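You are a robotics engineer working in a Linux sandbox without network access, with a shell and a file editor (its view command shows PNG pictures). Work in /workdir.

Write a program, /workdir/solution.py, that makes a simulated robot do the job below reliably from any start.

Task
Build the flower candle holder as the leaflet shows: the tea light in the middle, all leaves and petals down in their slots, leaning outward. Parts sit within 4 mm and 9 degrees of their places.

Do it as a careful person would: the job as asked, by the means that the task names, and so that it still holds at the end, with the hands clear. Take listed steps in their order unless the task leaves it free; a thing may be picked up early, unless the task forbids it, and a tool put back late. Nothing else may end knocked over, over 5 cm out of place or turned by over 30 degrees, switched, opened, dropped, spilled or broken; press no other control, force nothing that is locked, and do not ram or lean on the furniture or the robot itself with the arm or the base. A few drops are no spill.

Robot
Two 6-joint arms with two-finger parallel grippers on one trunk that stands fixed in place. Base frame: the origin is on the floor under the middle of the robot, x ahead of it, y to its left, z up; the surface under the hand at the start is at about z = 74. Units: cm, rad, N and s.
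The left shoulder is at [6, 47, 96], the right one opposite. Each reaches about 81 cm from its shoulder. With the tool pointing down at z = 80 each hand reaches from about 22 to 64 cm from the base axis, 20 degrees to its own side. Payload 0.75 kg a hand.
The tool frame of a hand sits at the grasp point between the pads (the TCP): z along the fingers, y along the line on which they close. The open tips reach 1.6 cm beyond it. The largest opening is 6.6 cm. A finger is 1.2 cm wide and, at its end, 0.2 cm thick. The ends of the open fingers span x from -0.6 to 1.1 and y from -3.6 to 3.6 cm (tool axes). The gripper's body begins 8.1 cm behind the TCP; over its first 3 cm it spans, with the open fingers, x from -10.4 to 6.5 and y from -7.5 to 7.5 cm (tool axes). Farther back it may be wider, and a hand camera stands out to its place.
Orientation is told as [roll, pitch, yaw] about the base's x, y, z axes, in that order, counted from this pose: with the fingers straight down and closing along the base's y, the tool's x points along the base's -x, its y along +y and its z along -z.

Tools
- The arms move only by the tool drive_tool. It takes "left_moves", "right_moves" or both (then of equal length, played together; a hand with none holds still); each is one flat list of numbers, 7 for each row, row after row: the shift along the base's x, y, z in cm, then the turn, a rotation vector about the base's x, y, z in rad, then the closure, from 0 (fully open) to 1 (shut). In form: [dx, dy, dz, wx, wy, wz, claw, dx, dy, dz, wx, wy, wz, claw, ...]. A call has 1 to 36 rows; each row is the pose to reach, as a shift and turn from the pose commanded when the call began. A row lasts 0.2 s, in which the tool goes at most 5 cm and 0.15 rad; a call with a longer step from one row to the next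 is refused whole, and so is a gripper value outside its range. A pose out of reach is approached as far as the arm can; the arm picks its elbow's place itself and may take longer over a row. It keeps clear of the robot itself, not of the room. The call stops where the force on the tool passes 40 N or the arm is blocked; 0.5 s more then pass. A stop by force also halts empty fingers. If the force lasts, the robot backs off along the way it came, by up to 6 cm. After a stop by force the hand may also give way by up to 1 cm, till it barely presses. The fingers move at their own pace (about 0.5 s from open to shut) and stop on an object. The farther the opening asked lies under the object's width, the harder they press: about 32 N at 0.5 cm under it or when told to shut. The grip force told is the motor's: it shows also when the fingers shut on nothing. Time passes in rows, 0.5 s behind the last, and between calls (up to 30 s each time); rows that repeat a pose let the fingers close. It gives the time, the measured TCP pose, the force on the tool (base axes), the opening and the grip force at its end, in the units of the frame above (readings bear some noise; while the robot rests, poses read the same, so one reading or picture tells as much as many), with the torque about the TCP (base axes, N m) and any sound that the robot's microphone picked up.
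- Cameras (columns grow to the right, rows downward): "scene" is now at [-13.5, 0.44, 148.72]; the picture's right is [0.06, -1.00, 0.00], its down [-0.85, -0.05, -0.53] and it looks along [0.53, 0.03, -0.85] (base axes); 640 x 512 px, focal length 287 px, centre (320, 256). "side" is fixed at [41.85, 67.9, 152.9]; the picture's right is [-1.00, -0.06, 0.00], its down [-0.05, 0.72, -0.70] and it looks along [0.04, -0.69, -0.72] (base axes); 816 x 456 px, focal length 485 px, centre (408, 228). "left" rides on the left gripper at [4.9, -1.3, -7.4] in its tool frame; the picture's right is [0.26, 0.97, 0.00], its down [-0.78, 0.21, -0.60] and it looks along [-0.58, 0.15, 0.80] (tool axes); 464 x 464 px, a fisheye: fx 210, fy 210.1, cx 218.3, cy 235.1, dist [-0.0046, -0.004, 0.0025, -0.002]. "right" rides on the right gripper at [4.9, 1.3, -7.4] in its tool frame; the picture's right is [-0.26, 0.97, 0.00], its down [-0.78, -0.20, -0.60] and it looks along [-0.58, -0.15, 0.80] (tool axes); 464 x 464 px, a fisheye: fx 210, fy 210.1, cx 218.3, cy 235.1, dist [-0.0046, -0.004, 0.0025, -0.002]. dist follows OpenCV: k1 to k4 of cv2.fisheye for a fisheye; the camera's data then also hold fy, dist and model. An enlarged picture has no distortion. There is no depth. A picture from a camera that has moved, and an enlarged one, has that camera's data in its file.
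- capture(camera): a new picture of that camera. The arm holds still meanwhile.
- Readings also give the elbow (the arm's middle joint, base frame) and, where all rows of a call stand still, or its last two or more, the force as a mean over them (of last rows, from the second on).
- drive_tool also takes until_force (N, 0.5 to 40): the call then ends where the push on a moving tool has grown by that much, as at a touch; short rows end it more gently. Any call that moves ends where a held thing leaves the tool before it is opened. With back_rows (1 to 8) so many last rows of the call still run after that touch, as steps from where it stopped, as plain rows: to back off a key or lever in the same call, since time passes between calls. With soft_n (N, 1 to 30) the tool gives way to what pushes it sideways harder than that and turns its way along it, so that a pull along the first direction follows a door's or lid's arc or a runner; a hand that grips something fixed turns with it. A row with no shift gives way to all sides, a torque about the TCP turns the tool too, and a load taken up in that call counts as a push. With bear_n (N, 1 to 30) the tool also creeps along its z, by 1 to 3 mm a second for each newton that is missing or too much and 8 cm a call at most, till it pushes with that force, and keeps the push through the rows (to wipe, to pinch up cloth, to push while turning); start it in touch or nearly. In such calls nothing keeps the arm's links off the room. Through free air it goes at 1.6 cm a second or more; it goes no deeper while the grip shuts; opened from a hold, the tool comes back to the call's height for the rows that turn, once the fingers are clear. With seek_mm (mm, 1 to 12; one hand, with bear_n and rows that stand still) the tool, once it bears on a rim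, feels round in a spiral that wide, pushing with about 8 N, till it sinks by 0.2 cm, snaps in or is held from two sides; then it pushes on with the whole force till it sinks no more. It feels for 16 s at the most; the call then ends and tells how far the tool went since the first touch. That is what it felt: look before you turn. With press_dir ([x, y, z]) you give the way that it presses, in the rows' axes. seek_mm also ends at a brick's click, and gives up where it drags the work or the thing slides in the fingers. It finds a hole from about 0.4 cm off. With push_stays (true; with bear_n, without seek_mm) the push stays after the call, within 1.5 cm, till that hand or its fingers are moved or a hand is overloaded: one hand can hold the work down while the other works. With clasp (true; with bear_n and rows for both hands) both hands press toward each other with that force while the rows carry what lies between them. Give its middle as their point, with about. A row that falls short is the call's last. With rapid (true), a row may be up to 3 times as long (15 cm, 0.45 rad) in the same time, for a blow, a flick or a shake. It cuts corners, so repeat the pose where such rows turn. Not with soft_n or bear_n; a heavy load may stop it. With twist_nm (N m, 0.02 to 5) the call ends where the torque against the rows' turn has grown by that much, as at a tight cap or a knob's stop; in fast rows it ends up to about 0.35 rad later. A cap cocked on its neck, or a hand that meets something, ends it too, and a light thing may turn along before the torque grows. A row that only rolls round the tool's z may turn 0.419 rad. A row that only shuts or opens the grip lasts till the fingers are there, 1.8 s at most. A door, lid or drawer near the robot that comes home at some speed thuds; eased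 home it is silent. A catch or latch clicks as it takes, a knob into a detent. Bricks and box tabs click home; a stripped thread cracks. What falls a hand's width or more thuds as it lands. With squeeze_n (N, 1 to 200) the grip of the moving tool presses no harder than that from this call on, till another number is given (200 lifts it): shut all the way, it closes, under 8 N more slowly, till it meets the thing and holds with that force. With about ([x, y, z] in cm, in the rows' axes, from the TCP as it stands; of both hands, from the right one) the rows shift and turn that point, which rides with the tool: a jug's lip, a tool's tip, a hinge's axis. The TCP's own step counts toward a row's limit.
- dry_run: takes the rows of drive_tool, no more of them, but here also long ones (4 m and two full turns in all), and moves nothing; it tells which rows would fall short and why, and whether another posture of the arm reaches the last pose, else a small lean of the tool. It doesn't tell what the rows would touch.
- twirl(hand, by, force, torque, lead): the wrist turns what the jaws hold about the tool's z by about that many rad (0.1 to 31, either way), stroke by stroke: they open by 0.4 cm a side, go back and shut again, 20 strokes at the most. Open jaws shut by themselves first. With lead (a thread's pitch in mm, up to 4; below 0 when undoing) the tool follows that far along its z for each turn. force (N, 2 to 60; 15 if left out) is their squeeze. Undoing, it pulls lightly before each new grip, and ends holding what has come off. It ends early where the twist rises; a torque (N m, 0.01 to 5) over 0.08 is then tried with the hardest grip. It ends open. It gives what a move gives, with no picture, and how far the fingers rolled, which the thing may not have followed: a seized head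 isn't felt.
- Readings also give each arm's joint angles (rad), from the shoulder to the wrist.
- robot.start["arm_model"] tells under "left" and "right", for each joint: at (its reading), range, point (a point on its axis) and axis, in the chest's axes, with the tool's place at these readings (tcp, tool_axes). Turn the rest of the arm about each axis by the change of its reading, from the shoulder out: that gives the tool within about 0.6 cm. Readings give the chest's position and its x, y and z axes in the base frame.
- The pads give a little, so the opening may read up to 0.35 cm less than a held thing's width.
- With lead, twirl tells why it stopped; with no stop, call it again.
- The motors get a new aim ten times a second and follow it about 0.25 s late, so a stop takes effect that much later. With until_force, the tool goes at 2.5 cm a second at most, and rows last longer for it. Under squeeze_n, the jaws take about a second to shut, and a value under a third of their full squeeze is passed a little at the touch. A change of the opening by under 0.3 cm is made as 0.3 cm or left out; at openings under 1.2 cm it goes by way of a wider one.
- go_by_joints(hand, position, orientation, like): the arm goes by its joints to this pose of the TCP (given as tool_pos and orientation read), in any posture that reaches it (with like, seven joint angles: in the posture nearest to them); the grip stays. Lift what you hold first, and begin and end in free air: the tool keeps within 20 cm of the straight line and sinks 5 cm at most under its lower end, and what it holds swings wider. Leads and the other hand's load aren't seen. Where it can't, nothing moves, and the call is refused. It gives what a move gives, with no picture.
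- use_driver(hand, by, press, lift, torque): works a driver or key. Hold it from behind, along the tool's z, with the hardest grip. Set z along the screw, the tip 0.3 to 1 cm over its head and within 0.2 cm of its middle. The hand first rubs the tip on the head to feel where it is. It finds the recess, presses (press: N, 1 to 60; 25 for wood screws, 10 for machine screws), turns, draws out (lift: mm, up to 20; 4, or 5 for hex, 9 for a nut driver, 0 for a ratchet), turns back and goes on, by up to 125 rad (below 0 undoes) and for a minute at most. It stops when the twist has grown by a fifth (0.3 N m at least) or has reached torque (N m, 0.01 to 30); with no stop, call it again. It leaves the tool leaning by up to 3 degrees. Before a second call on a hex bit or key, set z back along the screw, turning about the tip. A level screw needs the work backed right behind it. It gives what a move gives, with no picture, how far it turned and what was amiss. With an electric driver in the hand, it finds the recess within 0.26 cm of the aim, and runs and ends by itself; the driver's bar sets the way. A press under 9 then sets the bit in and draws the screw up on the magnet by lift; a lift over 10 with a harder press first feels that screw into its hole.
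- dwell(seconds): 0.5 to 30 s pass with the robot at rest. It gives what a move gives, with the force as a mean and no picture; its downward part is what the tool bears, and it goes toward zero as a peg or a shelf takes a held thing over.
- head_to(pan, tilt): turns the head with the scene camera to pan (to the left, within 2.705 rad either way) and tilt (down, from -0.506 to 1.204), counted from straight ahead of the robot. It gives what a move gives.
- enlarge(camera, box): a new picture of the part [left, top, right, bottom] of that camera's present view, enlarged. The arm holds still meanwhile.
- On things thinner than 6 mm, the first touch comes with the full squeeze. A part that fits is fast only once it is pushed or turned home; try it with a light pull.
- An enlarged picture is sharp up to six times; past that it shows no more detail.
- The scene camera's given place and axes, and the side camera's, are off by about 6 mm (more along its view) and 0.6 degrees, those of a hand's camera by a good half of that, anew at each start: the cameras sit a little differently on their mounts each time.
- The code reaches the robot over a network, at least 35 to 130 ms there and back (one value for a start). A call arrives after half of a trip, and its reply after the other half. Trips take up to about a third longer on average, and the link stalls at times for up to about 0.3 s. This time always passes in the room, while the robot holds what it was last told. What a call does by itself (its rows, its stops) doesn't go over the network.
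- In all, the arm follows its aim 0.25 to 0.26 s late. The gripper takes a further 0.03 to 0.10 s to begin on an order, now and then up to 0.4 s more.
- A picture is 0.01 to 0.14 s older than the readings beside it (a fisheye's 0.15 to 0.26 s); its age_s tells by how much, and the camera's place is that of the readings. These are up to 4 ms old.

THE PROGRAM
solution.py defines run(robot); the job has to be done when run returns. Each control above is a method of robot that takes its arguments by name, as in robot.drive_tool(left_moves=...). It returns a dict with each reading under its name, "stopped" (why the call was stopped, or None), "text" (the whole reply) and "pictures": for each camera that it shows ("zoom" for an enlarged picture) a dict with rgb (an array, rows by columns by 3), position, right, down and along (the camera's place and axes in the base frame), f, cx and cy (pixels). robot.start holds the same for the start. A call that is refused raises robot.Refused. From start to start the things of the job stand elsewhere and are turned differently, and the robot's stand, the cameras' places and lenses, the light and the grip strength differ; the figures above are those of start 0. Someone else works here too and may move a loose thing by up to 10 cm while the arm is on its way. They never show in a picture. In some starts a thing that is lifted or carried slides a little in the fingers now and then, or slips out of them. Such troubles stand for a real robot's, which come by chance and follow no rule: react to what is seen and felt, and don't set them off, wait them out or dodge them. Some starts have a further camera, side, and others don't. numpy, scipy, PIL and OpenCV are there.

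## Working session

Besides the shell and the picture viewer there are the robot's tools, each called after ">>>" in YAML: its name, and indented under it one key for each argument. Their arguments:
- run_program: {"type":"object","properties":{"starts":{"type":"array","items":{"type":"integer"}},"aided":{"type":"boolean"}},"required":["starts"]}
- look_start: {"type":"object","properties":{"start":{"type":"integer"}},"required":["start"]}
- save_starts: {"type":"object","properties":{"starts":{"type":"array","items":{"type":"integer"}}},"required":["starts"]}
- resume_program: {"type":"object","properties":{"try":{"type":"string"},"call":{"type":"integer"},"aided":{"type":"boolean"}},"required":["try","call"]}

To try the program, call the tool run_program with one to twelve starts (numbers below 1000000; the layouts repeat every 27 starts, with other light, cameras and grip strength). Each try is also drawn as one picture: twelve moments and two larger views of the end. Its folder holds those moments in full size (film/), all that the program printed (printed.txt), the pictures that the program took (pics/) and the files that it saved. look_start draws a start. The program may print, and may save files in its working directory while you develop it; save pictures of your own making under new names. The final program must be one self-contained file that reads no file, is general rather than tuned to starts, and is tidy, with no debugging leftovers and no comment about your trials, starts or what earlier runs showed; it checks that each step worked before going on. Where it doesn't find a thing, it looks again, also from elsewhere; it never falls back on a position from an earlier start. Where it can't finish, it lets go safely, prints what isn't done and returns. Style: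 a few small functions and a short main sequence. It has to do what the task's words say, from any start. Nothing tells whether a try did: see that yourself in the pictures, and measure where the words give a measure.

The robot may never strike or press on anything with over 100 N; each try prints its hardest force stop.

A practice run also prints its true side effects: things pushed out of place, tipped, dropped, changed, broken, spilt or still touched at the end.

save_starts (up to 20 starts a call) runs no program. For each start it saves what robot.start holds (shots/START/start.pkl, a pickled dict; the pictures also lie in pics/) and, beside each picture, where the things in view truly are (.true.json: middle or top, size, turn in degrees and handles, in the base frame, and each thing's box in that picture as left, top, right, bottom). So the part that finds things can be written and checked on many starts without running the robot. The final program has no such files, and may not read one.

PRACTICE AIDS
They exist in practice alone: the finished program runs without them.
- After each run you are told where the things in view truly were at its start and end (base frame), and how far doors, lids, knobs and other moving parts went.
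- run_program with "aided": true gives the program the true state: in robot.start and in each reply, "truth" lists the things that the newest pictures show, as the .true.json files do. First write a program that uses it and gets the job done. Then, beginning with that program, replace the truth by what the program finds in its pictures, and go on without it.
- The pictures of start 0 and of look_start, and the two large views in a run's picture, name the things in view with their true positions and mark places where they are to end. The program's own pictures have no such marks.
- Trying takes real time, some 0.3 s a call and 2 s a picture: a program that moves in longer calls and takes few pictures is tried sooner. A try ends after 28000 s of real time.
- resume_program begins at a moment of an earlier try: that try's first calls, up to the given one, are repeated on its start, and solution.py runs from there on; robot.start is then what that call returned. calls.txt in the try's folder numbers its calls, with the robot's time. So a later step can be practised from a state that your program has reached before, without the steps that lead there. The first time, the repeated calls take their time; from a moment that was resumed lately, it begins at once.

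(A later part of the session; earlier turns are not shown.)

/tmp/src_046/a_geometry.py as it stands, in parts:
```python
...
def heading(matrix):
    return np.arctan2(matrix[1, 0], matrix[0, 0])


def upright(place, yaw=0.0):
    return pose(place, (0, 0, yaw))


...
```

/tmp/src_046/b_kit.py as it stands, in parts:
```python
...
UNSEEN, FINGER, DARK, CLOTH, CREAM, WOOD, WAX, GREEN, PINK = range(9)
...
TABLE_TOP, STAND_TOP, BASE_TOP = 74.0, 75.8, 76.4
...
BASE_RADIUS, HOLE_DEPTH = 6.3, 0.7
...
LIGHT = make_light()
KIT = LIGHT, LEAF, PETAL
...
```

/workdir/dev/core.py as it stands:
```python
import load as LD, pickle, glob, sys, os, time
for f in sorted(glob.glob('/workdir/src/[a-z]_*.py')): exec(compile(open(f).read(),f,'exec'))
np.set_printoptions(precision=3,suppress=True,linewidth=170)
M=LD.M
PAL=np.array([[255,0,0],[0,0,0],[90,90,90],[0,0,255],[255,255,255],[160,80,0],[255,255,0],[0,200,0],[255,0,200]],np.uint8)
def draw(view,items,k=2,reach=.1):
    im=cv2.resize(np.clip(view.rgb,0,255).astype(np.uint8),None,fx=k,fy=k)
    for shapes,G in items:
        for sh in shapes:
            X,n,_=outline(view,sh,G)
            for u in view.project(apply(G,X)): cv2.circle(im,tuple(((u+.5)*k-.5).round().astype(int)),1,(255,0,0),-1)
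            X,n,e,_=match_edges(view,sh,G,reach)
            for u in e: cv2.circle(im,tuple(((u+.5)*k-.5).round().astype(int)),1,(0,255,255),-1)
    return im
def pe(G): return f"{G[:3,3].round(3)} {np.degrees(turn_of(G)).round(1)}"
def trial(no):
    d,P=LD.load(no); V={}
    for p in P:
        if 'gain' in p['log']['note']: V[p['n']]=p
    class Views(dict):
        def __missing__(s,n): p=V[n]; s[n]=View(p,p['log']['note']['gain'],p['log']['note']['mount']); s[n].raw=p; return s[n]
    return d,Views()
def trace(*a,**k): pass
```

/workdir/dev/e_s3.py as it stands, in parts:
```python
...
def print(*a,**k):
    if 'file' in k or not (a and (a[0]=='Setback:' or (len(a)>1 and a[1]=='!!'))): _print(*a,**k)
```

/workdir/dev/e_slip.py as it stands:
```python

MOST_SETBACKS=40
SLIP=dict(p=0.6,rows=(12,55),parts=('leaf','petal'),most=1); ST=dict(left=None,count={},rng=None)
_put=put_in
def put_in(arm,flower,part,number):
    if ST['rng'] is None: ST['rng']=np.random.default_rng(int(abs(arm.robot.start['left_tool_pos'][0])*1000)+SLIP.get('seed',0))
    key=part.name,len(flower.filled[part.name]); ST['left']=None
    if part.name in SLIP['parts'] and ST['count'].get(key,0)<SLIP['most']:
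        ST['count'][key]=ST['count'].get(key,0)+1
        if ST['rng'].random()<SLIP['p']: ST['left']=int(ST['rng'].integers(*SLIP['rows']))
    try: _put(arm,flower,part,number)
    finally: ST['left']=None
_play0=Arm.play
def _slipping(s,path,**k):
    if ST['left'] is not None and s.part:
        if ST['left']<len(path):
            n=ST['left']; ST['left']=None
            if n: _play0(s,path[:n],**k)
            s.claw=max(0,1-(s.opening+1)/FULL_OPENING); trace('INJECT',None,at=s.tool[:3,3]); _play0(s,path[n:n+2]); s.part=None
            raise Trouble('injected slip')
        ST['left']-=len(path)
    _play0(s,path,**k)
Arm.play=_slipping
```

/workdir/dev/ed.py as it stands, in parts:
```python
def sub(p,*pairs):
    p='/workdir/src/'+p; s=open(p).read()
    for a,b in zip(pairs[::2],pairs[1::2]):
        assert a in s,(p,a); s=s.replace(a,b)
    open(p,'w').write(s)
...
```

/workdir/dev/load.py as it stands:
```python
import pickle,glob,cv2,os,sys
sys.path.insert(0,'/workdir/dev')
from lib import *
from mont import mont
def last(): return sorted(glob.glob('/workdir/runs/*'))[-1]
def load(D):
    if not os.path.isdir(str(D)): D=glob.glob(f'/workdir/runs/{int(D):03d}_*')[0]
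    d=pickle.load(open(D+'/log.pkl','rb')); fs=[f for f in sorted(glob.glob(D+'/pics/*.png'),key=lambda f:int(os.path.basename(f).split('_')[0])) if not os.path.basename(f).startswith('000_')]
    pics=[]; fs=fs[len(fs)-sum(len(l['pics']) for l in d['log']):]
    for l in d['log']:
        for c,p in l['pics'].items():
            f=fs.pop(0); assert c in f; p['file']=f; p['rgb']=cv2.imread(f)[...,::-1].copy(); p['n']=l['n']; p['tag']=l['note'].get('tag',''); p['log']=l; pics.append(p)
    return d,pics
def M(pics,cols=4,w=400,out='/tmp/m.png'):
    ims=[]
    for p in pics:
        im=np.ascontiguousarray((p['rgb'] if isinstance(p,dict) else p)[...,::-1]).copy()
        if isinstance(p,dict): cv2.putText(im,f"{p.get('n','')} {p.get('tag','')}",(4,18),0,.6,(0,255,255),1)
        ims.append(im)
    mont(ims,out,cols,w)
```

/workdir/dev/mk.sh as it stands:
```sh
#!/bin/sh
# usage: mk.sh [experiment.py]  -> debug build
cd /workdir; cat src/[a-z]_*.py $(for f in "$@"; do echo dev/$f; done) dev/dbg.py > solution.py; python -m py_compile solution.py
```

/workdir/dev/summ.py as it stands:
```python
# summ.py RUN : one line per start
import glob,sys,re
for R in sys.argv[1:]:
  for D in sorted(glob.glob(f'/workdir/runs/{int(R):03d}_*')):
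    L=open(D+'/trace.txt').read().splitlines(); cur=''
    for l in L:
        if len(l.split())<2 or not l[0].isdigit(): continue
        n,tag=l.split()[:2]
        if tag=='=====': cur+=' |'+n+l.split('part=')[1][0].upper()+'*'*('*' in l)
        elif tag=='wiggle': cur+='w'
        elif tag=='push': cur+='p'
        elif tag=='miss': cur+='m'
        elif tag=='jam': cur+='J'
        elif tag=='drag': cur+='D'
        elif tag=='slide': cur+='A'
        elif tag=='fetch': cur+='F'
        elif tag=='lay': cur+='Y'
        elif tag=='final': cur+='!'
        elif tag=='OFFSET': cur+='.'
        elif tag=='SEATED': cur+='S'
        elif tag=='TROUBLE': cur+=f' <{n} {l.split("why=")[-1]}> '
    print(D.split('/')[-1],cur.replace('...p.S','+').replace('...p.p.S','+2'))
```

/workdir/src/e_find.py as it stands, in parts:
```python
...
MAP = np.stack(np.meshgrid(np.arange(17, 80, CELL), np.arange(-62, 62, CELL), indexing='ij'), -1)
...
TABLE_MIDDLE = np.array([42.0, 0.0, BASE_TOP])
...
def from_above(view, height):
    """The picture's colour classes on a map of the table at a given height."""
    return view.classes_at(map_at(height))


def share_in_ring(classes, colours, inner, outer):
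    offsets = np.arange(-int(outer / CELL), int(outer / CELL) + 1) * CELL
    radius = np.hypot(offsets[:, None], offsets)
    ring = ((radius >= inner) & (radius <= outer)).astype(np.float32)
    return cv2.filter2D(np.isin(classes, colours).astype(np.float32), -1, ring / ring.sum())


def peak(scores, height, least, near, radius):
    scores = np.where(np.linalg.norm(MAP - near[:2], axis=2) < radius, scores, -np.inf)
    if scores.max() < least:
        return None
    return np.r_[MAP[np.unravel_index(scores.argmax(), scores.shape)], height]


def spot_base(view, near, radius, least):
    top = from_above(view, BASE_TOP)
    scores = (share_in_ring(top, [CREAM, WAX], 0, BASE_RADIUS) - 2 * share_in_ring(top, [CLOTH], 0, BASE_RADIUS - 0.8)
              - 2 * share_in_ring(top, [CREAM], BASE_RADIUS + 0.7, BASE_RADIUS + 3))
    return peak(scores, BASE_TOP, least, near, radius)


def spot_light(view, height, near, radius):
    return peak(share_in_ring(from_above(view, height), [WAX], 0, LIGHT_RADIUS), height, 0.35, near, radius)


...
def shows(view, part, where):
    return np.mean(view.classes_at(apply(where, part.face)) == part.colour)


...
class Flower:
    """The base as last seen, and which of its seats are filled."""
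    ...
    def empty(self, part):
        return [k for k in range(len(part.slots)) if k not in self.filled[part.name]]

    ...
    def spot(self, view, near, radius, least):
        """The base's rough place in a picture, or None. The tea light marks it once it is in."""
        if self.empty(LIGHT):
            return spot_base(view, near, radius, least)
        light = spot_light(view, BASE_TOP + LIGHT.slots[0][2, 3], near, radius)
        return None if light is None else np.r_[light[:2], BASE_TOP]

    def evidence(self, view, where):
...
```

View /tmp/m.png

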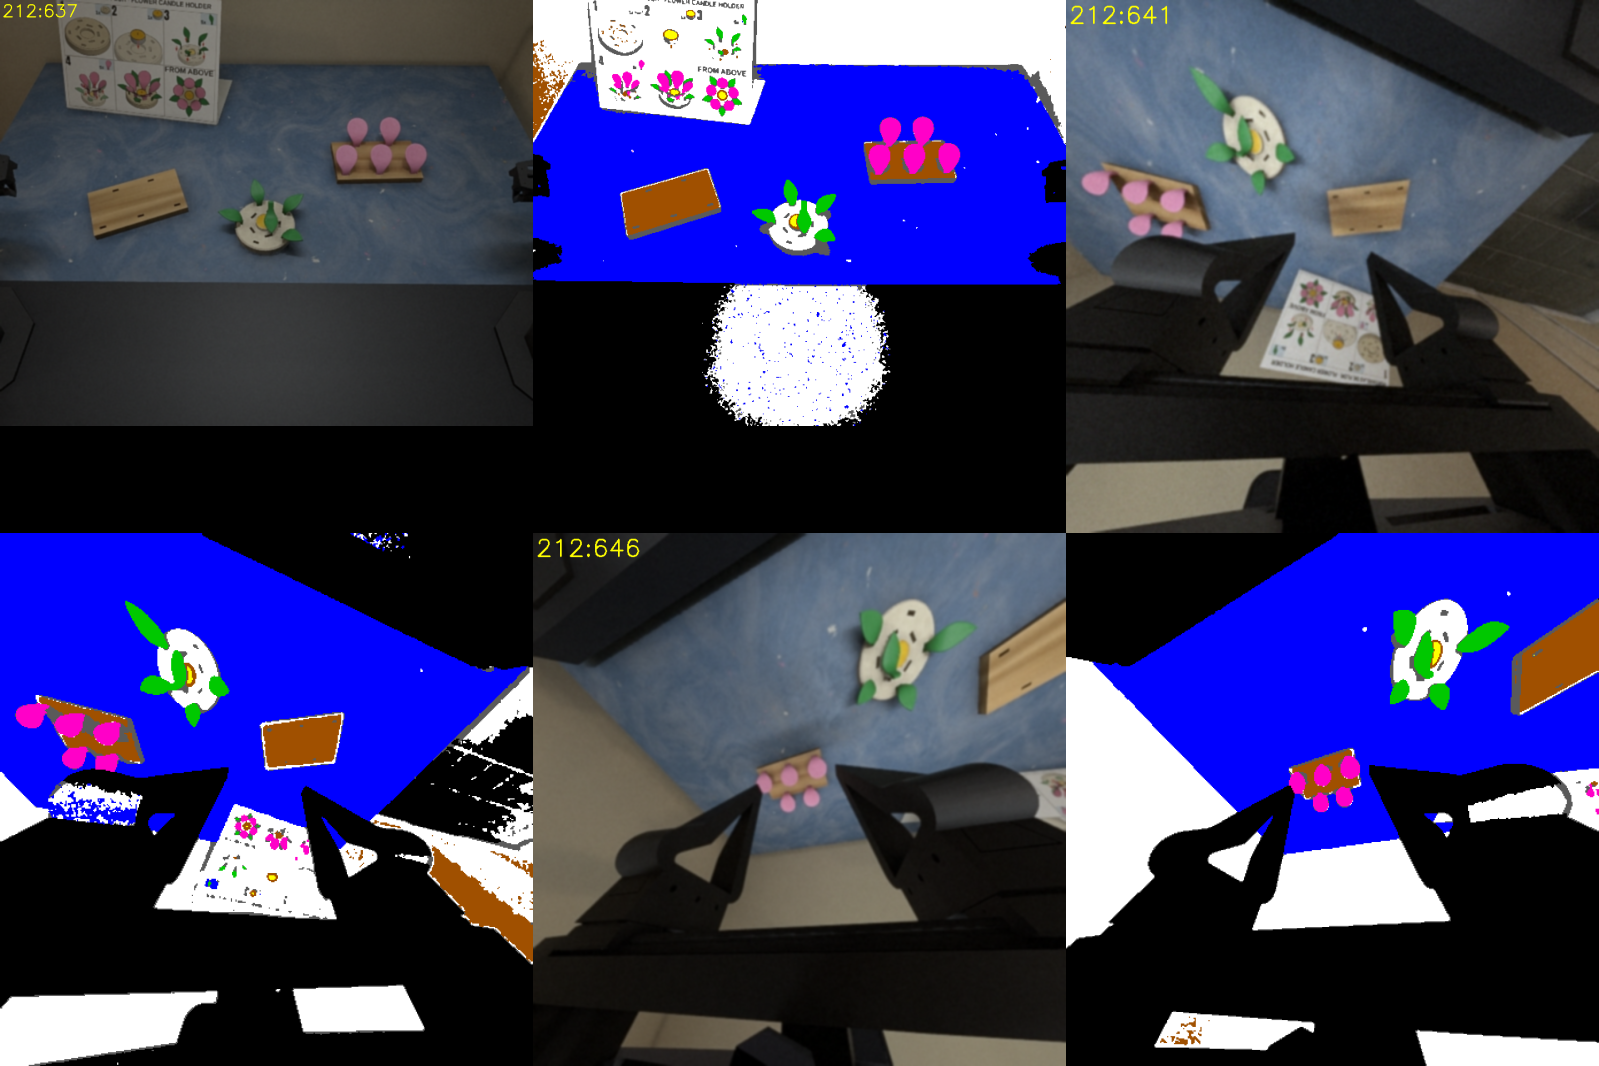

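```bash
cd /workdir/dev; cat > _g.py <<'E'
from core import *
import collections
def sb(view,cols):
    top = from_above(view, BASE_TOP)
    s = (share_in_ring(top, cols, 0, BASE_RADIUS) - 2 * share_in_ring(top, [CLOTH], 0, BASE_RADIUS - 0.8)
              - 2 * share_in_ring(top, [CREAM], BASE_RADIUS + 0.7, BASE_RADIUS + 3))
    p=peak(s,BASE_TOP,-9,TABLE_MIDDLE,28); return p, s[np.linalg.norm(MAP-p[:2],axis=2)<.01].max()
R=collections.defaultdict(list)
for r in sorted(glob.glob('/workdir/runs/047_start*'))[:5]:
    d,V=trial(r)
    for x in d['notes']:
        if x['tag']=='survey':
            v=V[x['view']]; n=10-sum(x['stock'])
            L=spot_light(v,BASE_TOP+.95,x['base'],2)
            if L is None: continue
            row=[]
            for cols in ([CREAM,WAX],[CREAM,WAX,GREEN,PINK]):
                p,s=sb(v,cols); row+=[np.linalg.norm((p-L)[:2]),s]
            R[n].append(row)
for n in sorted(R): print(n,len(R[n]),np.max(R[n],0)[[0,2]],np.min(R[n],0)[[1,3]])
d,V=trial('/workdir/runs/049_start212')
for cols in ([CREAM,WAX],[CREAM,WAX,GREEN,PINK]): print(sb(V[637],cols))
E
python _g.py
```

```text
0 5 [0.25 0.25] [0.866 0.866]
1 5 [0.25 0.25] [0.84  0.866]
2 5 [0.354 0.354] [0.793 0.867]
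3 5 [0.25 0.25] [0.761 0.87 ]
4 5 [0.25 0.25] [0.731 0.869]
5 5 [0.354 0.25 ] [0.712 0.866]
6 5 [0.354 0.354] [0.622 0.848]
7 5 [1.031 0.559] [0.502 0.833]
8 5 [1.5   0.559] [0.41  0.818]
9 5 [1.521 0.75 ] [0.317 0.792]
(array([34.25,  0.5 , 76.4 ]), np.float32(0.65817094))
(array([34.25,  0.5 , 76.4 ]), np.float32(0.88255876))
```

```bash
cd /workdir/dev; cp -r ../src /tmp/src_049; cat > _e.py <<'E'
from ed import *
sub('e_find.py','''def spot_base(view, near, radius, least):
    top = from_above(view, BASE_TOP)
    scores = (share_in_ring(top, [CREAM, WAX], 0, BASE_RADIUS) - 2 * share_in_ring(top, [CLOTH], 0, BASE_RADIUS - 0.8)
''','''def spot_base(view, colours, near, radius, least):
    top = from_above(view, BASE_TOP)
    scores = (share_in_ring(top, colours, 0, BASE_RADIUS) - 2 * share_in_ring(top, [CLOTH], 0, BASE_RADIUS - 0.8)
''','''        """The base's rough place in a picture, or None. The tea light marks it once it is in."""
        if self.empty(LIGHT):
            return spot_base(view, near, radius, least)
        light = spot_light(view, BASE_TOP + LIGHT.slots[0][2, 3], near, radius)
        return None if light is None else np.r_[light[:2], BASE_TOP]
''','''        """The base's rough place in a picture, or None. The tea light marks it best, if that is in and shows."""
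        light = None if self.empty(LIGHT) else spot_light(view, BASE_TOP + LIGHT.slots[0][2, 3], near, radius)
        if light is not None:
            return np.r_[light[:2], BASE_TOP]
        colours = [CREAM, WAX] + [part.colour for part in KIT if self.filled[part.name]]
        return spot_base(view, colours, near, radius, least)
''')
E
python _e.py; python - <<'E'
from core import *
d,V=trial('/workdir/runs/049_start212')
for x in d['notes']:
    if x['tag'] in('=====','SEATED'): print(x['n'],x['tag'],x.get('number'))
print([ (x['n'],x['G'][:3,3],np.degrees(heading(x['G']))) for x in d['notes'] if x['tag']=='base'][-1])
E
```

```text
75 ===== 0
111 SEATED None
117 ===== 2
145 ===== None
176 ===== 0
212 SEATED None
218 ===== 4
248 ===== 1
284 SEATED None
290 ===== 3
318 ===== None
349 ===== None
380 ===== None
417 ===== 3
453 SEATED None
459 ===== 2
490 ===== None
522 ===== None
559 ===== 4
609 SEATED None
615 ===== 2
(578, array([34.969, -0.33 , 76.483]), np.float64(-25.099964750514967))
```

```bash
cd /workdir; cat > dev/e_state.py <<'E'

_fi=Flower.__init__
def _finit(s):
    _fi(s); s.pose=upright((34.4,0,BASE_TOP),np.radians(-25)); s.filled={'tea light':{0},'leaf':{0,1,3,4},'petal':set()}
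Flower.__init__=_finit
MOST_SETBACKS=10
E
sh dev/mk.sh e_state.py
```

```text
(no output)
```

>>> resume_program:
  try: "049_start212"
  call: 636
  aided: true

```text
start 212: the program ran to its end; ended at 1579 s after 315 calls; force stops 0; side effects: none; picture: runs/050_start212/film.png
truly, at the start (base frame, cm): flower base middle [53.2, -0.1, 75.2], turned -43.0 degrees; yellow tea light middle [36.1, -0.9, 74.7], turned -97.0 degrees; clay leaf middle [35.3, 34.9, 77.0], turned -67.0 degrees; clay leaf middle [38.5, 27.6, 77.0], turned -67.0 degrees; clay leaf middle [41.7, 20.2, 77.0], turned -67.0 degrees; clay leaf middle [45.2, 34.8, 77.0], turned -67.0 degrees; clay leaf middle [48.4, 27.5, 77.0], turned -67.0 degrees; clay petal middle [50.7, -18.5, 77.8], turned -88.0 degrees; clay petal middle [51.0, -26.5, 77.9], turned -88.0 degrees; clay petal middle [51.3, -34.5, 77.8], turned -88.0 degrees; clay petal middle [59.8, -22.2, 77.8], turned -88.0 degrees; clay petal middle [60.1, -30.2, 77.8], turned -88.0 degrees; petal stand middle [53.3, -26.4, 74.9], turned -88.0 degrees; leaf stand middle [40.6, 28.5, 74.9], turned -67.0 degrees
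truly, at the end (base frame, cm): flower base middle [34.3, 0.0, 75.2], turned -39.0 degrees; yellow tea light middle [34.3, -0.1, 76.4], turned -100.0 degrees; clay leaf middle [41.3, 1.8, 77.6], turned -75.0 degrees; clay leaf middle [34.7, 7.1, 77.6], turned -3.0 degrees; clay leaf middle [29.8, -5.6, 77.6], turned 141.0 degrees; clay leaf middle [38.2, -6.0, 77.6], turned -147.0 degrees; clay leaf middle [27.6, 2.5, 77.6], turned 69.0 degrees; clay petal middle [31.5, 4.4, 78.5], turned 33.0 degrees; clay petal middle [37.6, 4.1, 78.4], turned -39.0 degrees; clay petal middle [39.2, -1.9, 78.5], turned -111.0 degrees; clay petal middle [34.1, -5.3, 78.5], turned 177.0 degrees; clay petal middle [29.3, -1.4, 78.5], turned 105.0 degrees; leaf stand middle [40.7, 28.6, 74.9], turned -68.0 degrees; petal stand middle [53.2, -26.4, 74.9], turned -88.0 degrees
calls 314 pictures 106 clock [1578.6] cpu 37
```

```bash
cd /workdir; python dev/summ.py 50; cat > dev/e_s4.py <<'E'
SLIP.update(p=0.8, rows=(6,50), parts=('petal',), most=1, seed=23)
MOST_SETBACKS=16
E
sh dev/mk.sh e_slip.py e_s4.py
```

```text
050_start212  |20L*FY |57L*+ |97P+ |137P+ |179P...w.p.S |227P+ |269P+!!!
```

>>> run_program:
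  starts: [216,217,218,219,220,221,222,223]
  aided: true

```text
start 216: the program ran to its end; ended at 1453 s after 872 calls; force stops 0; side effects: none; picture: runs/051_start216/film.png
truly, at the start (base frame, cm): flower base middle [50.5, -2.2, 75.2], turned -96.0 degrees; yellow tea light middle [36.7, -0.3, 74.7], turned -90.0 degrees; clay leaf middle [44.1, 34.0, 77.0], turned -89.0 degrees; clay leaf middle [44.3, 26.0, 77.0], turned -89.0 degrees; clay leaf middle [44.5, 18.1, 77.0], turned -89.0 degrees; clay leaf middle [53.2, 30.3, 77.0], turned -89.0 degrees; clay leaf middle [53.4, 22.3, 77.0], turned -89.0 degrees; clay petal middle [59.5, -15.8, 77.8], turned -117.0 degrees; clay petal middle [55.9, -22.9, 77.9], turned -117.0 degrees; clay petal middle [52.3, -30.1, 77.8], turned -117.0 degrees; clay petal middle [65.8, -23.4, 77.8], turned -117.0 degrees; clay petal middle [62.2, -30.5, 77.8], turned -117.0 degrees; leaf stand middle [46.5, 26.1, 74.9], turned -89.0 degrees
truly, at the end (base frame, cm): flower base middle [33.7, -1.4, 75.2], turned -90.0 degrees; yellow tea light middle [33.7, -1.4, 76.4], turned -142.0 degrees; clay leaf middle [31.5, 5.4, 77.6], turned 18.0 degrees; clay leaf middle [31.4, -8.2, 77.6], turned 162.0 degrees; clay leaf middle [39.5, 2.7, 77.6], turned -54.0 degrees; clay leaf middle [26.5, -1.3, 77.6], turned 90.0 degrees; clay leaf middle [39.4, -5.7, 77.6], turned -126.0 degrees; clay petal middle [35.2, -6.4, 78.5], turned -162.0 degrees; clay petal middle [29.4, 1.7, 78.5], turned 54.0 degrees; clay petal middle [38.9, -1.5, 78.4], turned -90.0 degrees; clay petal middle [29.4, -4.5, 78.5], turned 126.0 degrees; clay petal middle [35.3, 3.5, 78.5], turned -18.0 degrees; leaf stand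 middle [46.5, 26.2, 74.9], turned -89.0 degrees; petal stand middle [57.9, -23.8, 74.9], turned -117.0 degrees
Setback: the tea light is not where it was
Setback: injected slip
Setback: injected slip
Setback: injected slip
632 !! [] stopped in row 5 (left hand): the held thing left the tool; the commanded pose is now the measured one
Setback: left arm stopped: stopped in row 5 (left hand): the held thing left the tool; the commanded pose is now the measured one
Setback: injected slip
Setback: the base is not clearly seen
Setback: the petal could not be put in as it was held
Setback: injected slip
calls 872 pictures 258 clock [1453.1] cpu 136

start 217: the program ran to its end; ended at 1320 s after 795 calls; force stops 0; side effects: none; picture: runs/051_start217/film.png
truly, at the start (base frame, cm): flower base middle [52.8, 2.5, 75.2], turned -89.0 degrees; yellow tea light middle [40.3, 4.7, 74.7], turned -90.0 degrees; clay leaf middle [54.3, 33.2, 77.0], turned -81.0 degrees; clay leaf middle [55.5, 25.3, 77.0], turned -81.0 degrees; clay leaf middle [56.7, 17.4, 77.0], turned -81.0 degrees; clay leaf middle [63.8, 30.6, 77.0], turned -81.0 degrees; clay leaf middle [65.0, 22.7, 77.0], turned -81.0 degrees; clay petal middle [45.3, -8.6, 77.8], turned -100.0 degrees; clay petal middle [43.9, -16.5, 77.9], turned -100.0 degrees; clay petal middle [42.5, -24.4, 77.8], turned -100.0 degrees; clay petal middle [53.5, -14.1, 77.8], turned -100.0 degrees; clay petal middle [52.1, -22.0, 77.8], turned -100.0 degrees; petal stand middle [46.2, -16.9, 74.9], turned -100.0 degrees; leaf stand middle [57.7, 25.6, 74.9], turned -81.0 degrees
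truly, at the end (base frame, cm): flower base middle [32.0, -0.4, 75.2], turned -80.0 degrees; yellow tea light middle [32.1, -0.5, 76.4], turned -95.0 degrees; clay leaf middle [38.5, -3.5, 77.6], turned -116.0 degrees; clay leaf middle [31.1, -7.5, 77.6], turned 172.0 degrees; clay leaf middle [37.0, 4.8, 77.6], turned -44.0 degrees; clay leaf middle [28.6, 5.9, 77.6], turned 28.0 degrees; clay leaf middle [25.0, -1.7, 77.6], turned 100.0 degrees; clay petal middle [34.5, -5.1, 78.5], turned -152.0 degrees; clay petal middle [28.4, -4.2, 78.5], turned 136.0 degrees; clay petal middle [37.2, 0.5, 78.4], turned -80.0 degrees; clay petal middle [27.3, 1.9, 78.5], turned 64.0 degrees; clay petal middle [32.7, 4.8, 78.5], turned -8.0 degrees; leaf stand middle [57.6, 25.5, 74.9], turned -82.0 degrees; petal stand middle [46.1, -16.8, 74.9], turned -100.0 degrees
Setback: injected slip
Setback: injected slip
Setback: injected slip
Setback: injected slip
Setback: the petal has shifted in the fingers
calls 795 pictures 235 clock [1319.7] cpu 125

start 218: the program ran to its end; ended at 1479 s after 890 calls; force stops 0; side effects: none; picture: runs/051_start218/film.png
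truly, at the start (base frame, cm): flower base middle [48.2, -3.1, 75.2], turned -61.0 degrees; yellow tea light middle [51.2, 13.3, 74.7], turned -68.0 degrees; clay leaf middle [46.7, 36.4, 77.0], turned -98.0 degrees; clay leaf middle [45.5, 28.5, 77.0], turned -98.0 degrees; clay leaf middle [44.4, 20.6, 77.0], turned -98.0 degrees; clay leaf middle [55.0, 31.2, 77.0], turned -98.0 degrees; clay leaf middle [53.9, 23.3, 77.0], turned -98.0 degrees; clay petal middle [46.6, -18.0, 77.8], turned -80.0 degrees; clay petal middle [47.9, -25.9, 77.9], turned -80.0 degrees; clay petal middle [49.3, -33.8, 77.8], turned -80.0 degrees; clay petal middle [56.1, -20.4, 77.8], turned -80.0 degrees; clay petal middle [57.5, -28.3, 77.8], turned -80.0 degrees; leaf stand middle [47.7, 28.2, 74.9], turned -98.0 degrees; petal stand middle [50.3, -25.5, 74.9], turned -80.0 degrees
truly, at the end (base frame, cm): flower base middle [34.6, -0.2, 75.2], turned -60.0 degrees; yellow tea light middle [34.6, -0.2, 76.4], turned -86.0 degrees; clay leaf middle [29.2, 4.5, 77.6], turned 48.0 degrees; clay leaf middle [36.1, -7.2, 77.6], turned -168.0 degrees; clay leaf middle [28.4, -3.8, 77.6], turned 120.0 degrees; clay leaf middle [37.5, 6.3, 77.6], turned -24.0 degrees; clay leaf middle [41.7, -0.9, 77.6], turned -96.0 degrees; clay petal middle [39.1, 2.5, 78.4], turned -60.0 degrees; clay petal middle [29.4, 0.3, 78.5], turned 84.0 degrees; clay petal middle [32.5, -5.0, 78.5], turned 156.0 degrees; clay petal middle [33.4, 4.9, 78.5], turned 12.0 degrees; clay petal middle [38.5, -3.7, 78.5], turned -132.0 degrees; leaf stand middle [47.8, 28.0, 74.9], turned -98.0 degrees; petal stand middle [50.3, -25.5, 74.9], turned -80.0 degrees; leaflet middle [74.1, 39.9, 87.3], turned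 -77.0 degrees
Setback: injected slip
Setback: injected slip
Setback: the petal is not where it was
Setback: injected slip
Setback: injected slip
Setback: the fingers have missed the petal
Setback: the fingers have missed the petal
Setback: the fingers have missed the petal
Setback: the fingers have missed the petal
Setback: the fingers have missed the petal
calls 890 pictures 282 clock [1479.4] cpu 156

start 219: the program ran to its end; ended at 1506 s after 890 calls; force stops 0; side effects: none; picture: runs/051_start219/film.png
truly, at the start (base frame, cm): flower base middle [48.8, -1.0, 75.2], turned -85.0 degrees; yellow tea light middle [38.8, 14.0, 74.7], turned -107.0 degrees; clay leaf middle [52.0, 40.8, 77.0], turned -118.0 degrees; clay leaf middle [48.2, 33.8, 77.0], turned -118.0 degrees; clay leaf middle [44.4, 26.7, 77.0], turned -118.0 degrees; clay leaf middle [58.0, 33.0, 77.0], turned -118.0 degrees; clay leaf middle [54.3, 26.0, 77.0], turned -118.0 degrees; clay petal middle [61.5, -14.2, 77.8], turned -127.0 degrees; clay petal middle [56.6, -20.5, 77.9], turned -127.0 degrees; clay petal middle [51.7, -26.9, 77.8], turned -127.0 degrees; clay petal middle [66.2, -22.8, 77.8], turned -127.0 degrees; clay petal middle [61.3, -29.2, 77.8], turned -127.0 degrees; leaf stand middle [50.2, 32.7, 74.9], turned -118.0 degrees; petal stand middle [58.5, -21.9, 74.9], turned -127.0 degrees; leaflet middle [77.9, 22.2, 87.3], turned -84.0 degrees
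truly, at the end (base frame, cm): flower base middle [33.6, -0.9, 75.2], turned -85.0 degrees; yellow tea light middle [33.6, -0.9, 76.4], turned -125.0 degrees; clay leaf middle [39.0, 3.9, 77.6], turned -49.0 degrees; clay leaf middle [26.5, -1.5, 77.6], turned 95.0 degrees; clay leaf middle [30.8, 5.7, 77.6], turned 23.0 degrees; clay leaf middle [39.8, -4.5, 77.6], turned -121.0 degrees; clay leaf middle [32.1, -7.9, 77.6], turned 167.0 degrees; clay petal middle [65.8, -8.2, 75.2], turned 11.0 degrees; clay petal middle [29.1, 1.8, 78.5], turned 59.0 degrees; clay petal middle [38.8, -0.3, 78.5], turned -85.0 degrees; clay petal middle [34.7, 4.3, 78.5], turned -13.0 degrees; clay petal middle [29.6, -4.3, 78.5], turned 131.0 degrees; leaf stand middle [50.1, 32.9, 74.9], turned -118.0 degrees; petal stand middle [60.7, -19.8, 74.9], turned -131.0 degrees
Setback: injected slip
Setback: injected slip
Setback: injected slip
Setback: injected slip
Setback: right arm cannot reach [ 62.  -13.9  76.9]
Setback: the fingers have missed the petal
Setback: right arm cannot reach [ 65.3 -11.   76. ]
Setback: the petal is out of reach
Setback: the petal is not where it was
Setback: the petal is out of reach
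Setback: right arm cannot reach [ 66.1 -10.2  76.5]
Setback: the petal is out of reach
Setback: the petal is out of reach
Setback: the petal is out of reach
Setback: the petal is out of reach
Setback: the petal is out of reach
Not finished. Empty seats: {'tea light': 0, 'leaf': 0, 'petal': 1}
calls 890 pictures 277 clock [1506.4] cpu 174

start 220: the program ran to its end; ended at 1546 s after 899 calls; force stops 0; side effects: none; picture: runs/051_start220/film.png
truly, at the start (base frame, cm): flower base middle [54.3, -2.0, 75.2], turned -95.0 degrees; yellow tea light middle [44.5, 9.7, 74.7], turned -121.0 degrees; clay leaf middle [37.5, 34.4, 77.0], turned -79.0 degrees; clay leaf middle [38.9, 26.5, 77.0], turned -79.0 degrees; clay leaf middle [40.4, 18.7, 77.0], turned -79.0 degrees; clay leaf middle [47.0, 32.1, 77.0], turned -79.0 degrees; clay leaf middle [48.5, 24.2, 77.0], turned -79.0 degrees; clay petal middle [49.8, -18.1, 77.8], turned -87.0 degrees; clay petal middle [50.1, -26.1, 77.9], turned -87.0 degrees; clay petal middle [50.5, -34.1, 77.8], turned -87.0 degrees; clay petal middle [59.0, -21.7, 77.8], turned -87.0 degrees; clay petal middle [59.3, -29.7, 77.8], turned -87.0 degrees; leaf stand middle [41.1, 26.9, 74.9], turned -79.0 degrees; leaflet middle [73.7, 19.4, 87.3], turned -86.0 degrees; petal stand middle [52.5, -26.0, 74.9], turned -87.0 degrees
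truly, at the end (base frame, cm): flower base middle [34.1, -0.7, 75.2], turned -89.0 degrees; yellow tea light middle [34.1, -0.8, 76.4], turned 170.0 degrees; clay leaf middle [31.8, 6.1, 77.6], turned 19.0 degrees; clay leaf middle [32.0, -7.6, 77.6], turned 163.0 degrees; clay leaf middle [39.8, 3.6, 77.6], turned -53.0 degrees; clay leaf middle [26.9, -0.9, 77.6], turned 91.0 degrees; clay leaf middle [40.0, -4.9, 77.6], turned -125.0 degrees; clay petal middle [39.4, -0.7, 78.4], turned -89.0 degrees; clay petal middle [29.9, -3.9, 78.5], turned 127.0 degrees; clay petal middle [35.8, -5.7, 78.5], turned -161.0 degrees; clay petal middle [35.7, 4.3, 78.5], turned -17.0 degrees; clay petal middle [47.8, -29.8, 75.1], turned -88.0 degrees; leaf stand middle [41.5, 26.8, 74.9], turned -80.0 degrees; petal stand middle [52.3, -26.1, 74.9], turned -88.0 degrees
74 !! [] stopped in row 6 (left hand): the held thing left the tool; the commanded pose is now the measured one
Setback: left arm stopped: stopped in row 6 (left hand): the held thing left the tool; the commanded pose is now the measured one
Setback: injected slip
Setback: injected slip
Setback: injected slip
Setback: injected slip
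Setback: injected slip
Setback: the petal is not where it was
Setback: the petal is not where it was
Setback: the petal is not where it was
Setback: the petal is not where it was
Setback: the petal is not where it was
Setback: the petal is not where it was
Setback: the petal is not where it was
Setback: the petal is not where it was
Setback: the petal is not where it was
Setback: the petal is not where it was
Not finished. Empty seats: {'tea light': 0, 'leaf': 0, 'petal': 1}
calls 899 pictures 274 clock [1546.3] cpu 122

start 221: the program ran to its end; ended at 1571 s after 895 calls; force stops 0; side effects: none; picture: runs/051_start221/film.png
truly, at the start (base frame, cm): flower base middle [48.9, -2.0, 75.2], turned -107.0 degrees; yellow tea light middle [44.7, 15.7, 74.7], turned -120.0 degrees; clay leaf middle [54.6, 39.9, 77.0], turned -115.0 degrees; clay leaf middle [51.2, 32.6, 77.0], turned -115.0 degrees; clay leaf middle [47.8, 25.4, 77.0], turned -115.0 degrees; clay leaf middle [61.0, 32.5, 77.0], turned -115.0 degrees; clay leaf middle [57.7, 25.2, 77.0], turned -115.0 degrees; clay petal middle [54.2, -25.6, 77.8], turned -54.0 degrees; clay petal middle [58.9, -32.1, 77.9], turned -54.0 degrees; clay petal middle [63.5, -38.6, 77.8], turned -54.0 degrees; clay petal middle [63.9, -23.6, 77.8], turned -54.0 degrees; clay petal middle [68.5, -30.1, 77.8], turned -54.0 degrees; leaf stand middle [53.2, 31.7, 74.9], turned -115.0 degrees; petal stand middle [60.8, -30.7, 74.9], turned -54.0 degrees
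truly, at the end (base frame, cm): flower base middle [34.2, 2.9, 75.2], turned -110.0 degrees; yellow tea light middle [34.2, 2.9, 76.4], turned -146.0 degrees; clay leaf middle [29.8, -2.8, 77.6], turned 142.0 degrees; clay leaf middle [41.1, 4.9, 77.6], turned -74.0 degrees; clay leaf middle [34.4, 10.0, 77.6], turned -2.0 degrees; clay leaf middle [27.5, 5.3, 77.6], turned 70.0 degrees; clay leaf middle [38.2, -3.1, 77.6], turned -146.0 degrees; clay petal middle [37.4, 7.0, 78.5], turned -38.0 degrees; clay petal middle [31.3, 7.2, 78.5], turned 34.0 degrees; clay petal middle [39.2, 1.1, 78.4], turned -110.0 degrees; clay petal middle [29.2, 1.4, 78.5], turned 106.0 degrees; clay petal middle [68.4, -30.2, 77.9], turned -54.0 degrees; leaf stand middle [53.0, 31.9, 74.9], turned -115.0 degrees; petal stand middle [60.6, -30.8, 74.9], turned -54.0 degrees
Setback: injected slip
Setback: the fingers have missed the petal
Setback: the fingers have missed the petal
Setback: the petal is not where it was
Setback: no petal at [23.  1.]
Setback: injected slip
Setback: injected slip
Setback: injected slip
Setback: the petal is out of reach
Setback: the petal is out of reach
Setback: the petal is out of reach
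Setback: the petal is out of reach
Setback: the petal is out of reach
Setback: the petal is out of reach
Setback: the petal is out of reach
Setback: the petal is out of reach
Not finished. Empty seats: {'tea light': 0, 'leaf': 0, 'petal': 1}
calls 895 pictures 286 clock [1571.3] cpu 173

start 222: the program ran to its end; ended at 1584 s after 908 calls; force stops 0; side effects: none; picture: runs/051_start222/film.png
truly, at the start (base frame, cm): flower base middle [46.9, 0.6, 75.2], turned -102.0 degrees; yellow tea light middle [47.4, 13.0, 74.7], turned -81.0 degrees; clay leaf middle [48.2, 36.8, 77.0], turned -104.0 degrees; clay leaf middle [46.4, 29.0, 77.0], turned -104.0 degrees; clay leaf middle [44.5, 21.2, 77.0], turned -104.0 degrees; clay leaf middle [56.1, 30.8, 77.0], turned -104.0 degrees; clay leaf middle [54.2, 23.0, 77.0], turned -104.0 degrees; clay petal middle [55.3, -19.7, 77.8], turned -90.0 degrees; clay petal middle [55.3, -27.7, 77.9], turned -90.0 degrees; clay petal middle [55.2, -35.7, 77.8], turned -90.0 degrees; clay petal middle [64.3, -23.8, 77.8], turned -90.0 degrees; clay petal middle [64.2, -31.8, 77.8], turned -90.0 degrees; leaf stand middle [48.5, 28.5, 74.9], turned -104.0 degrees
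truly, at the end (base frame, cm): flower base middle [34.2, 0.7, 75.2], turned -99.0 degrees; yellow tea light middle [34.2, 0.7, 76.4], turned -99.0 degrees; clay leaf middle [27.2, 1.8, 77.6], turned 81.0 degrees; clay leaf middle [33.1, 7.8, 77.6], turned 9.0 degrees; clay leaf middle [40.6, 4.0, 77.6], turned -63.0 degrees; clay leaf middle [39.3, -4.3, 77.6], turned -135.0 degrees; clay leaf middle [31.1, -5.7, 77.6], turned 153.0 degrees; clay petal middle [30.5, 4.4, 78.5], turned 45.0 degrees; clay petal middle [36.6, 5.4, 78.5], turned -27.0 degrees; clay petal middle [39.4, 0.0, 78.4], turned -99.0 degrees; clay petal middle [29.6, -1.7, 78.5], turned 117.0 degrees; clay petal middle [35.1, -4.4, 78.5], turned -171.0 degrees; leaf stand middle [48.7, 28.7, 74.9], turned -104.0 degrees; petal stand middle [57.8, -27.7, 74.9], turned -90.0 degrees
Setback: injected slip
Setback: the petal is not where it was
Setback: injected slip
Setback: injected slip
Setback: injected slip
Setback: the petal could not be put in as it was held
Setback: injected slip
Setback: the petal could not be put in as it was held
calls 908 pictures 267 clock [1583.5] cpu 170

start 223: the program ran to its end; ended at 1374 s after 802 calls; force stops 0; side effects: none; picture: runs/051_start223/film.png
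truly, at the start (base frame, cm): flower base middle [51.7, 0.3, 75.2], turned -75.0 degrees; yellow tea light middle [33.8, 7.4, 74.7], turned -91.0 degrees; clay leaf middle [52.3, 36.1, 77.0], turned -108.0 degrees; clay leaf middle [49.9, 28.5, 77.0], turned -108.0 degrees; clay leaf middle [47.4, 20.8, 77.0], turned -108.0 degrees; clay leaf middle [59.6, 29.5, 77.0], turned -108.0 degrees; clay leaf middle [57.2, 21.9, 77.0], turned -108.0 degrees; clay petal middle [41.1, -17.0, 77.8], turned -53.0 degrees; clay petal middle [45.9, -23.4, 77.9], turned -53.0 degrees; clay petal middle [50.8, -29.7, 77.8], turned -53.0 degrees; clay petal middle [50.6, -14.7, 77.8], turned -53.0 degrees; clay petal middle [55.5, -21.0, 77.8], turned -53.0 degrees; leaf stand middle [52.0, 27.8, 74.9], turned -108.0 degrees; petal stand middle [47.8, -21.9, 74.9], turned -53.0 degrees; leaflet middle [77.0, 28.5, 87.3], turned -89.0 degrees
truly, at the end (base frame, cm): flower base middle [29.1, -3.9, 75.2], turned -72.0 degrees; yellow tea light middle [29.1, -3.9, 76.4], turned -110.0 degrees; clay leaf middle [35.9, -6.1, 77.6], turned -108.0 degrees; clay leaf middle [24.9, 2.0, 77.6], turned 36.0 degrees; clay leaf middle [29.1, -11.0, 77.6], turned 180.0 degrees; clay leaf middle [33.3, 1.9, 77.6], turned -36.0 degrees; clay leaf middle [22.3, -6.1, 77.6], turned 108.0 degrees; clay petal middle [34.1, -2.2, 78.4], turned -72.0 degrees; clay petal middle [24.1, -2.2, 78.5], turned 72.0 degrees; clay petal middle [32.2, -8.1, 78.5], turned -144.0 degrees; clay petal middle [29.1, 1.4, 78.5], turned 0.0 degrees; clay petal middle [26.0, -8.1, 78.5], turned 144.0 degrees; leaf stand middle [52.3, 27.8, 74.9], turned -108.0 degrees; petal stand middle [48.9, -21.7, 74.9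], turned -58.0 degrees
Setback: injected slip
Setback: injected slip
Setback: injected slip
Setback: injected slip
Setback: injected slip
Setback: the fingers have missed the petal
calls 802 pictures 239 clock [1373.8] cpu 136
```

```bash
cd /workdir; python dev/summ.py 51 | cut -c1-1400 | sed -n '4,6p'; grep -E "=====|plan|TROUBLE|INJECT" runs/051_start221/trace.txt | sed -n '13,70p' | cut -c1-170
```

```text
051_start219 D |43T*...m..p.S |88L+ |127L+ |166L+ |205L...m..w.p.S |258L...m..w.p.S |311P <325 injected slip>  |334P*+ |376P <395 injected slip>  |404P*...w.p.p.S |456P <473 injected slip>  |483P*+ |523P <540 injected slip>  |549P*F <558 right arm cannot reach [ 62.  -13.9  76.9]>  |568P*F <583 the fingers have missed the petal>  |604P*F <613 right arm cannot reach [ 65.3 -11.   76. ]>  |634P* <637 the petal is out of reach>  |653P+ |712P*F <719 the petal is not where it was>  |740P* <743 the petal is out of reach>  |763P*F <770 right arm cannot reach [ 66.1 -10.2  76.5]>  |791P* <794 the petal is out of reach>  |814P* <817 the petal is out of reach>  |837P* <840 the petal is out of reach>  |860P* <863 the petal is out of reach>  |883P* <886 the petal is out of reach> 
051_start220 D |46T*...m <74 left arm stopped: stopped in row 6 (left hand): the held thing left the tool; the commande>  |85T*...w.p.S |127L+ |166L+ |205L...w.p.S |248L...m..m..m..w.p.S |312L+ |351P <366 injected slip>  |375P*FY |407P*FY |441P*...w.p.S |485P <502 injected slip>  |511P*...w.p.S |556P. <580 injected slip>  |590P*J...m..w.p.S |643P <665 injected slip>  |675P*FY |706P*FY |740P*+ |778P <793 injected slip>  |798P <802 the petal is not where it was>  |808P <812 the petal is not where it was>  |818P <822 the petal is not where it was>  |828P <832 the petal is not where it was>  |838P <842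 the petal is not where it was>  |848P <852 the petal is not where it was>  |858P <864 the petal is not where it was>  |870P <874 the petal is not where it was>  |880P <884 the petal is not where it was>  |890P <894 the petal is not where it was> 
051_start221 D |43T*...m..w.p.S |94L+ |135L...m..m..p.S |190L+ |229L...w.p.S |273L...w.p.S |319P <337 injected slip>  |346P*F <361 the fingers have missed the petal>  |371P*F <386 the fingers have missed the petal>  |406P*F <413 the petal is not where it was>  <441 no petal at [23.  1.]>  |462P*...m..p.S |510P <525 injected slip>  |534P*+ |575P <593 injected slip>  |602P*FY |636P*FY |668P*FY |704P*+ |744PJ <762 injected slip>  |772P*...w.m..m..m..m..m..p.S |856P <856 the petal is out of reach>  |861P <861 the petal is out of reach>  |866P <866 the petal is out of reach>  |871P <871 the petal is out of reach>  |876P <876 the petal is out of reach>  |881P <881 the petal is out of reach>  |886P <886 the petal is out of reach>  |891P <891 the petal is out of reach> 
319 =====  part=petal cost=0.02 number=3
323 plan  cost=0.02 hand=right width=5.00 lean=-35.00 slope=21.42 roll=0.00 flip=False crowd=0
336 INJECT  at=[31.55 -3.95 89.81]
337 TROUBLE  why=injected slip
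346 =====  part=petal* cost=17.26 number=None ready=False hand=right
351 plan  cost=18.68 hand=right width=1.60 lean=-13.00 slope=10.00 roll=-24.00 flip=True crowd=15.74
361 TROUBLE  why=the fingers have missed the petal
371 =====  part=petal* cost=45.79 number=None ready=False hand=right
376 plan  cost=36.60 hand=right width=1.60 lean=-13.00 slope=17.07 roll=-24.00 flip=True crowd=33.55
386 TROUBLE  why=the fingers have missed the petal
406 =====  part=petal* cost=17.84 number=None ready=False hand=right
413 TROUBLE  why=the petal is not where it was
441 TROUBLE  why=no petal at [23.  1.]
462 =====  part=petal* cost=0.16 number=1 ready=True hand=right
467 plan  cost=1.74 hand=right width=5.00 lean=-31.00 slope=36.57 roll=0.00 flip=False crowd=1.25
510 =====  part=petal cost=1.02 number=4
514 plan  cost=1.02 hand=right width=5.00 lean=-43.00 slope=14.11 roll=0.00 flip=False crowd=0
524 INJECT  at=[ 46.09 -32.85  89.81]
525 TROUBLE  why=injected slip
534 =====  part=petal* cost=0.64 number=2 ready=True hand=right
539 plan  cost=0.85 hand=right width=5.00 lean=-27.00 slope=15.87 roll=0.00 flip=False crowd=0.21
575 =====  part=petal cost=1.12 number=4
579 plan  cost=1.12 hand=right width=5.00 lean=-43.00 slope=14.09 roll=0.00 flip=False crowd=0
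592 INJECT  at=[37.51 -5.75 89.92]
593 TROUBLE  why=injected slip
602 =====  part=petal* cost=25.50 number=None ready=False hand=right
607 plan  cost=24.86 hand=right width=5.00 lean=203.00 slope=38.08 roll=0.00 flip=False crowd=8.71
636 =====  part=petal* cost=22.73 number=None ready=False hand=right
641 plan  cost=10.72 hand=right width=1.60 lean=147.00 slope=29.85 roll=0.00 flip=False crowd=0.49
668 =====  part=petal* cost=29.64 number=None ready=False hand=right
673 plan  cost=9.74 hand=right width=1.60 lean=139.00 slope=37.81 roll=0.00 flip=False crowd=0
704 =====  part=petal* cost=0.25 number=0 ready=True hand=right
709 plan  cost=0.96 hand=right width=5.00 lean=-30.78 slope=29.00 roll=7.19 flip=False crowd=0.00
744 =====  part=petal cost=1.83 number=4
748 plan  cost=1.49 hand=right width=5.00 lean=-43.00 slope=14.38 roll=0.00 flip=False crowd=0
761 INJECT  at=[33.17 -2.58 90.21]
762 TROUBLE  why=injected slip
772 =====  part=petal* cost=1.18 number=3 ready=False hand=right
777 plan  cost=1.50 hand=right width=5.00 lean=-43.00 slope=5.37 roll=0.00 flip=False crowd=0.60
856 =====  part=petal cost=99 number=4
856 TROUBLE  why=the petal is out of reach
861 =====  part=petal cost=99 number=4
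861 TROUBLE  why=the petal is out of reach
866 =====  part=petal cost=99 number=4
866 TROUBLE  why=the petal is out of reach
871 =====  part=petal cost=99 number=4
871 TROUBLE  why=the petal is out of reach
876 =====  part=petal cost=99 number=4
876 TROUBLE  why=the petal is out of reach
881 =====  part=petal cost=99 number=4
881 TROUBLE  why=the petal is out of reach
886 =====  part=petal cost=99 number=4
886 TROUBLE  why=the petal is out of reach
891 =====  part=petal cost=99 number=4
891 TROUBLE  why=the petal is out of reach
```

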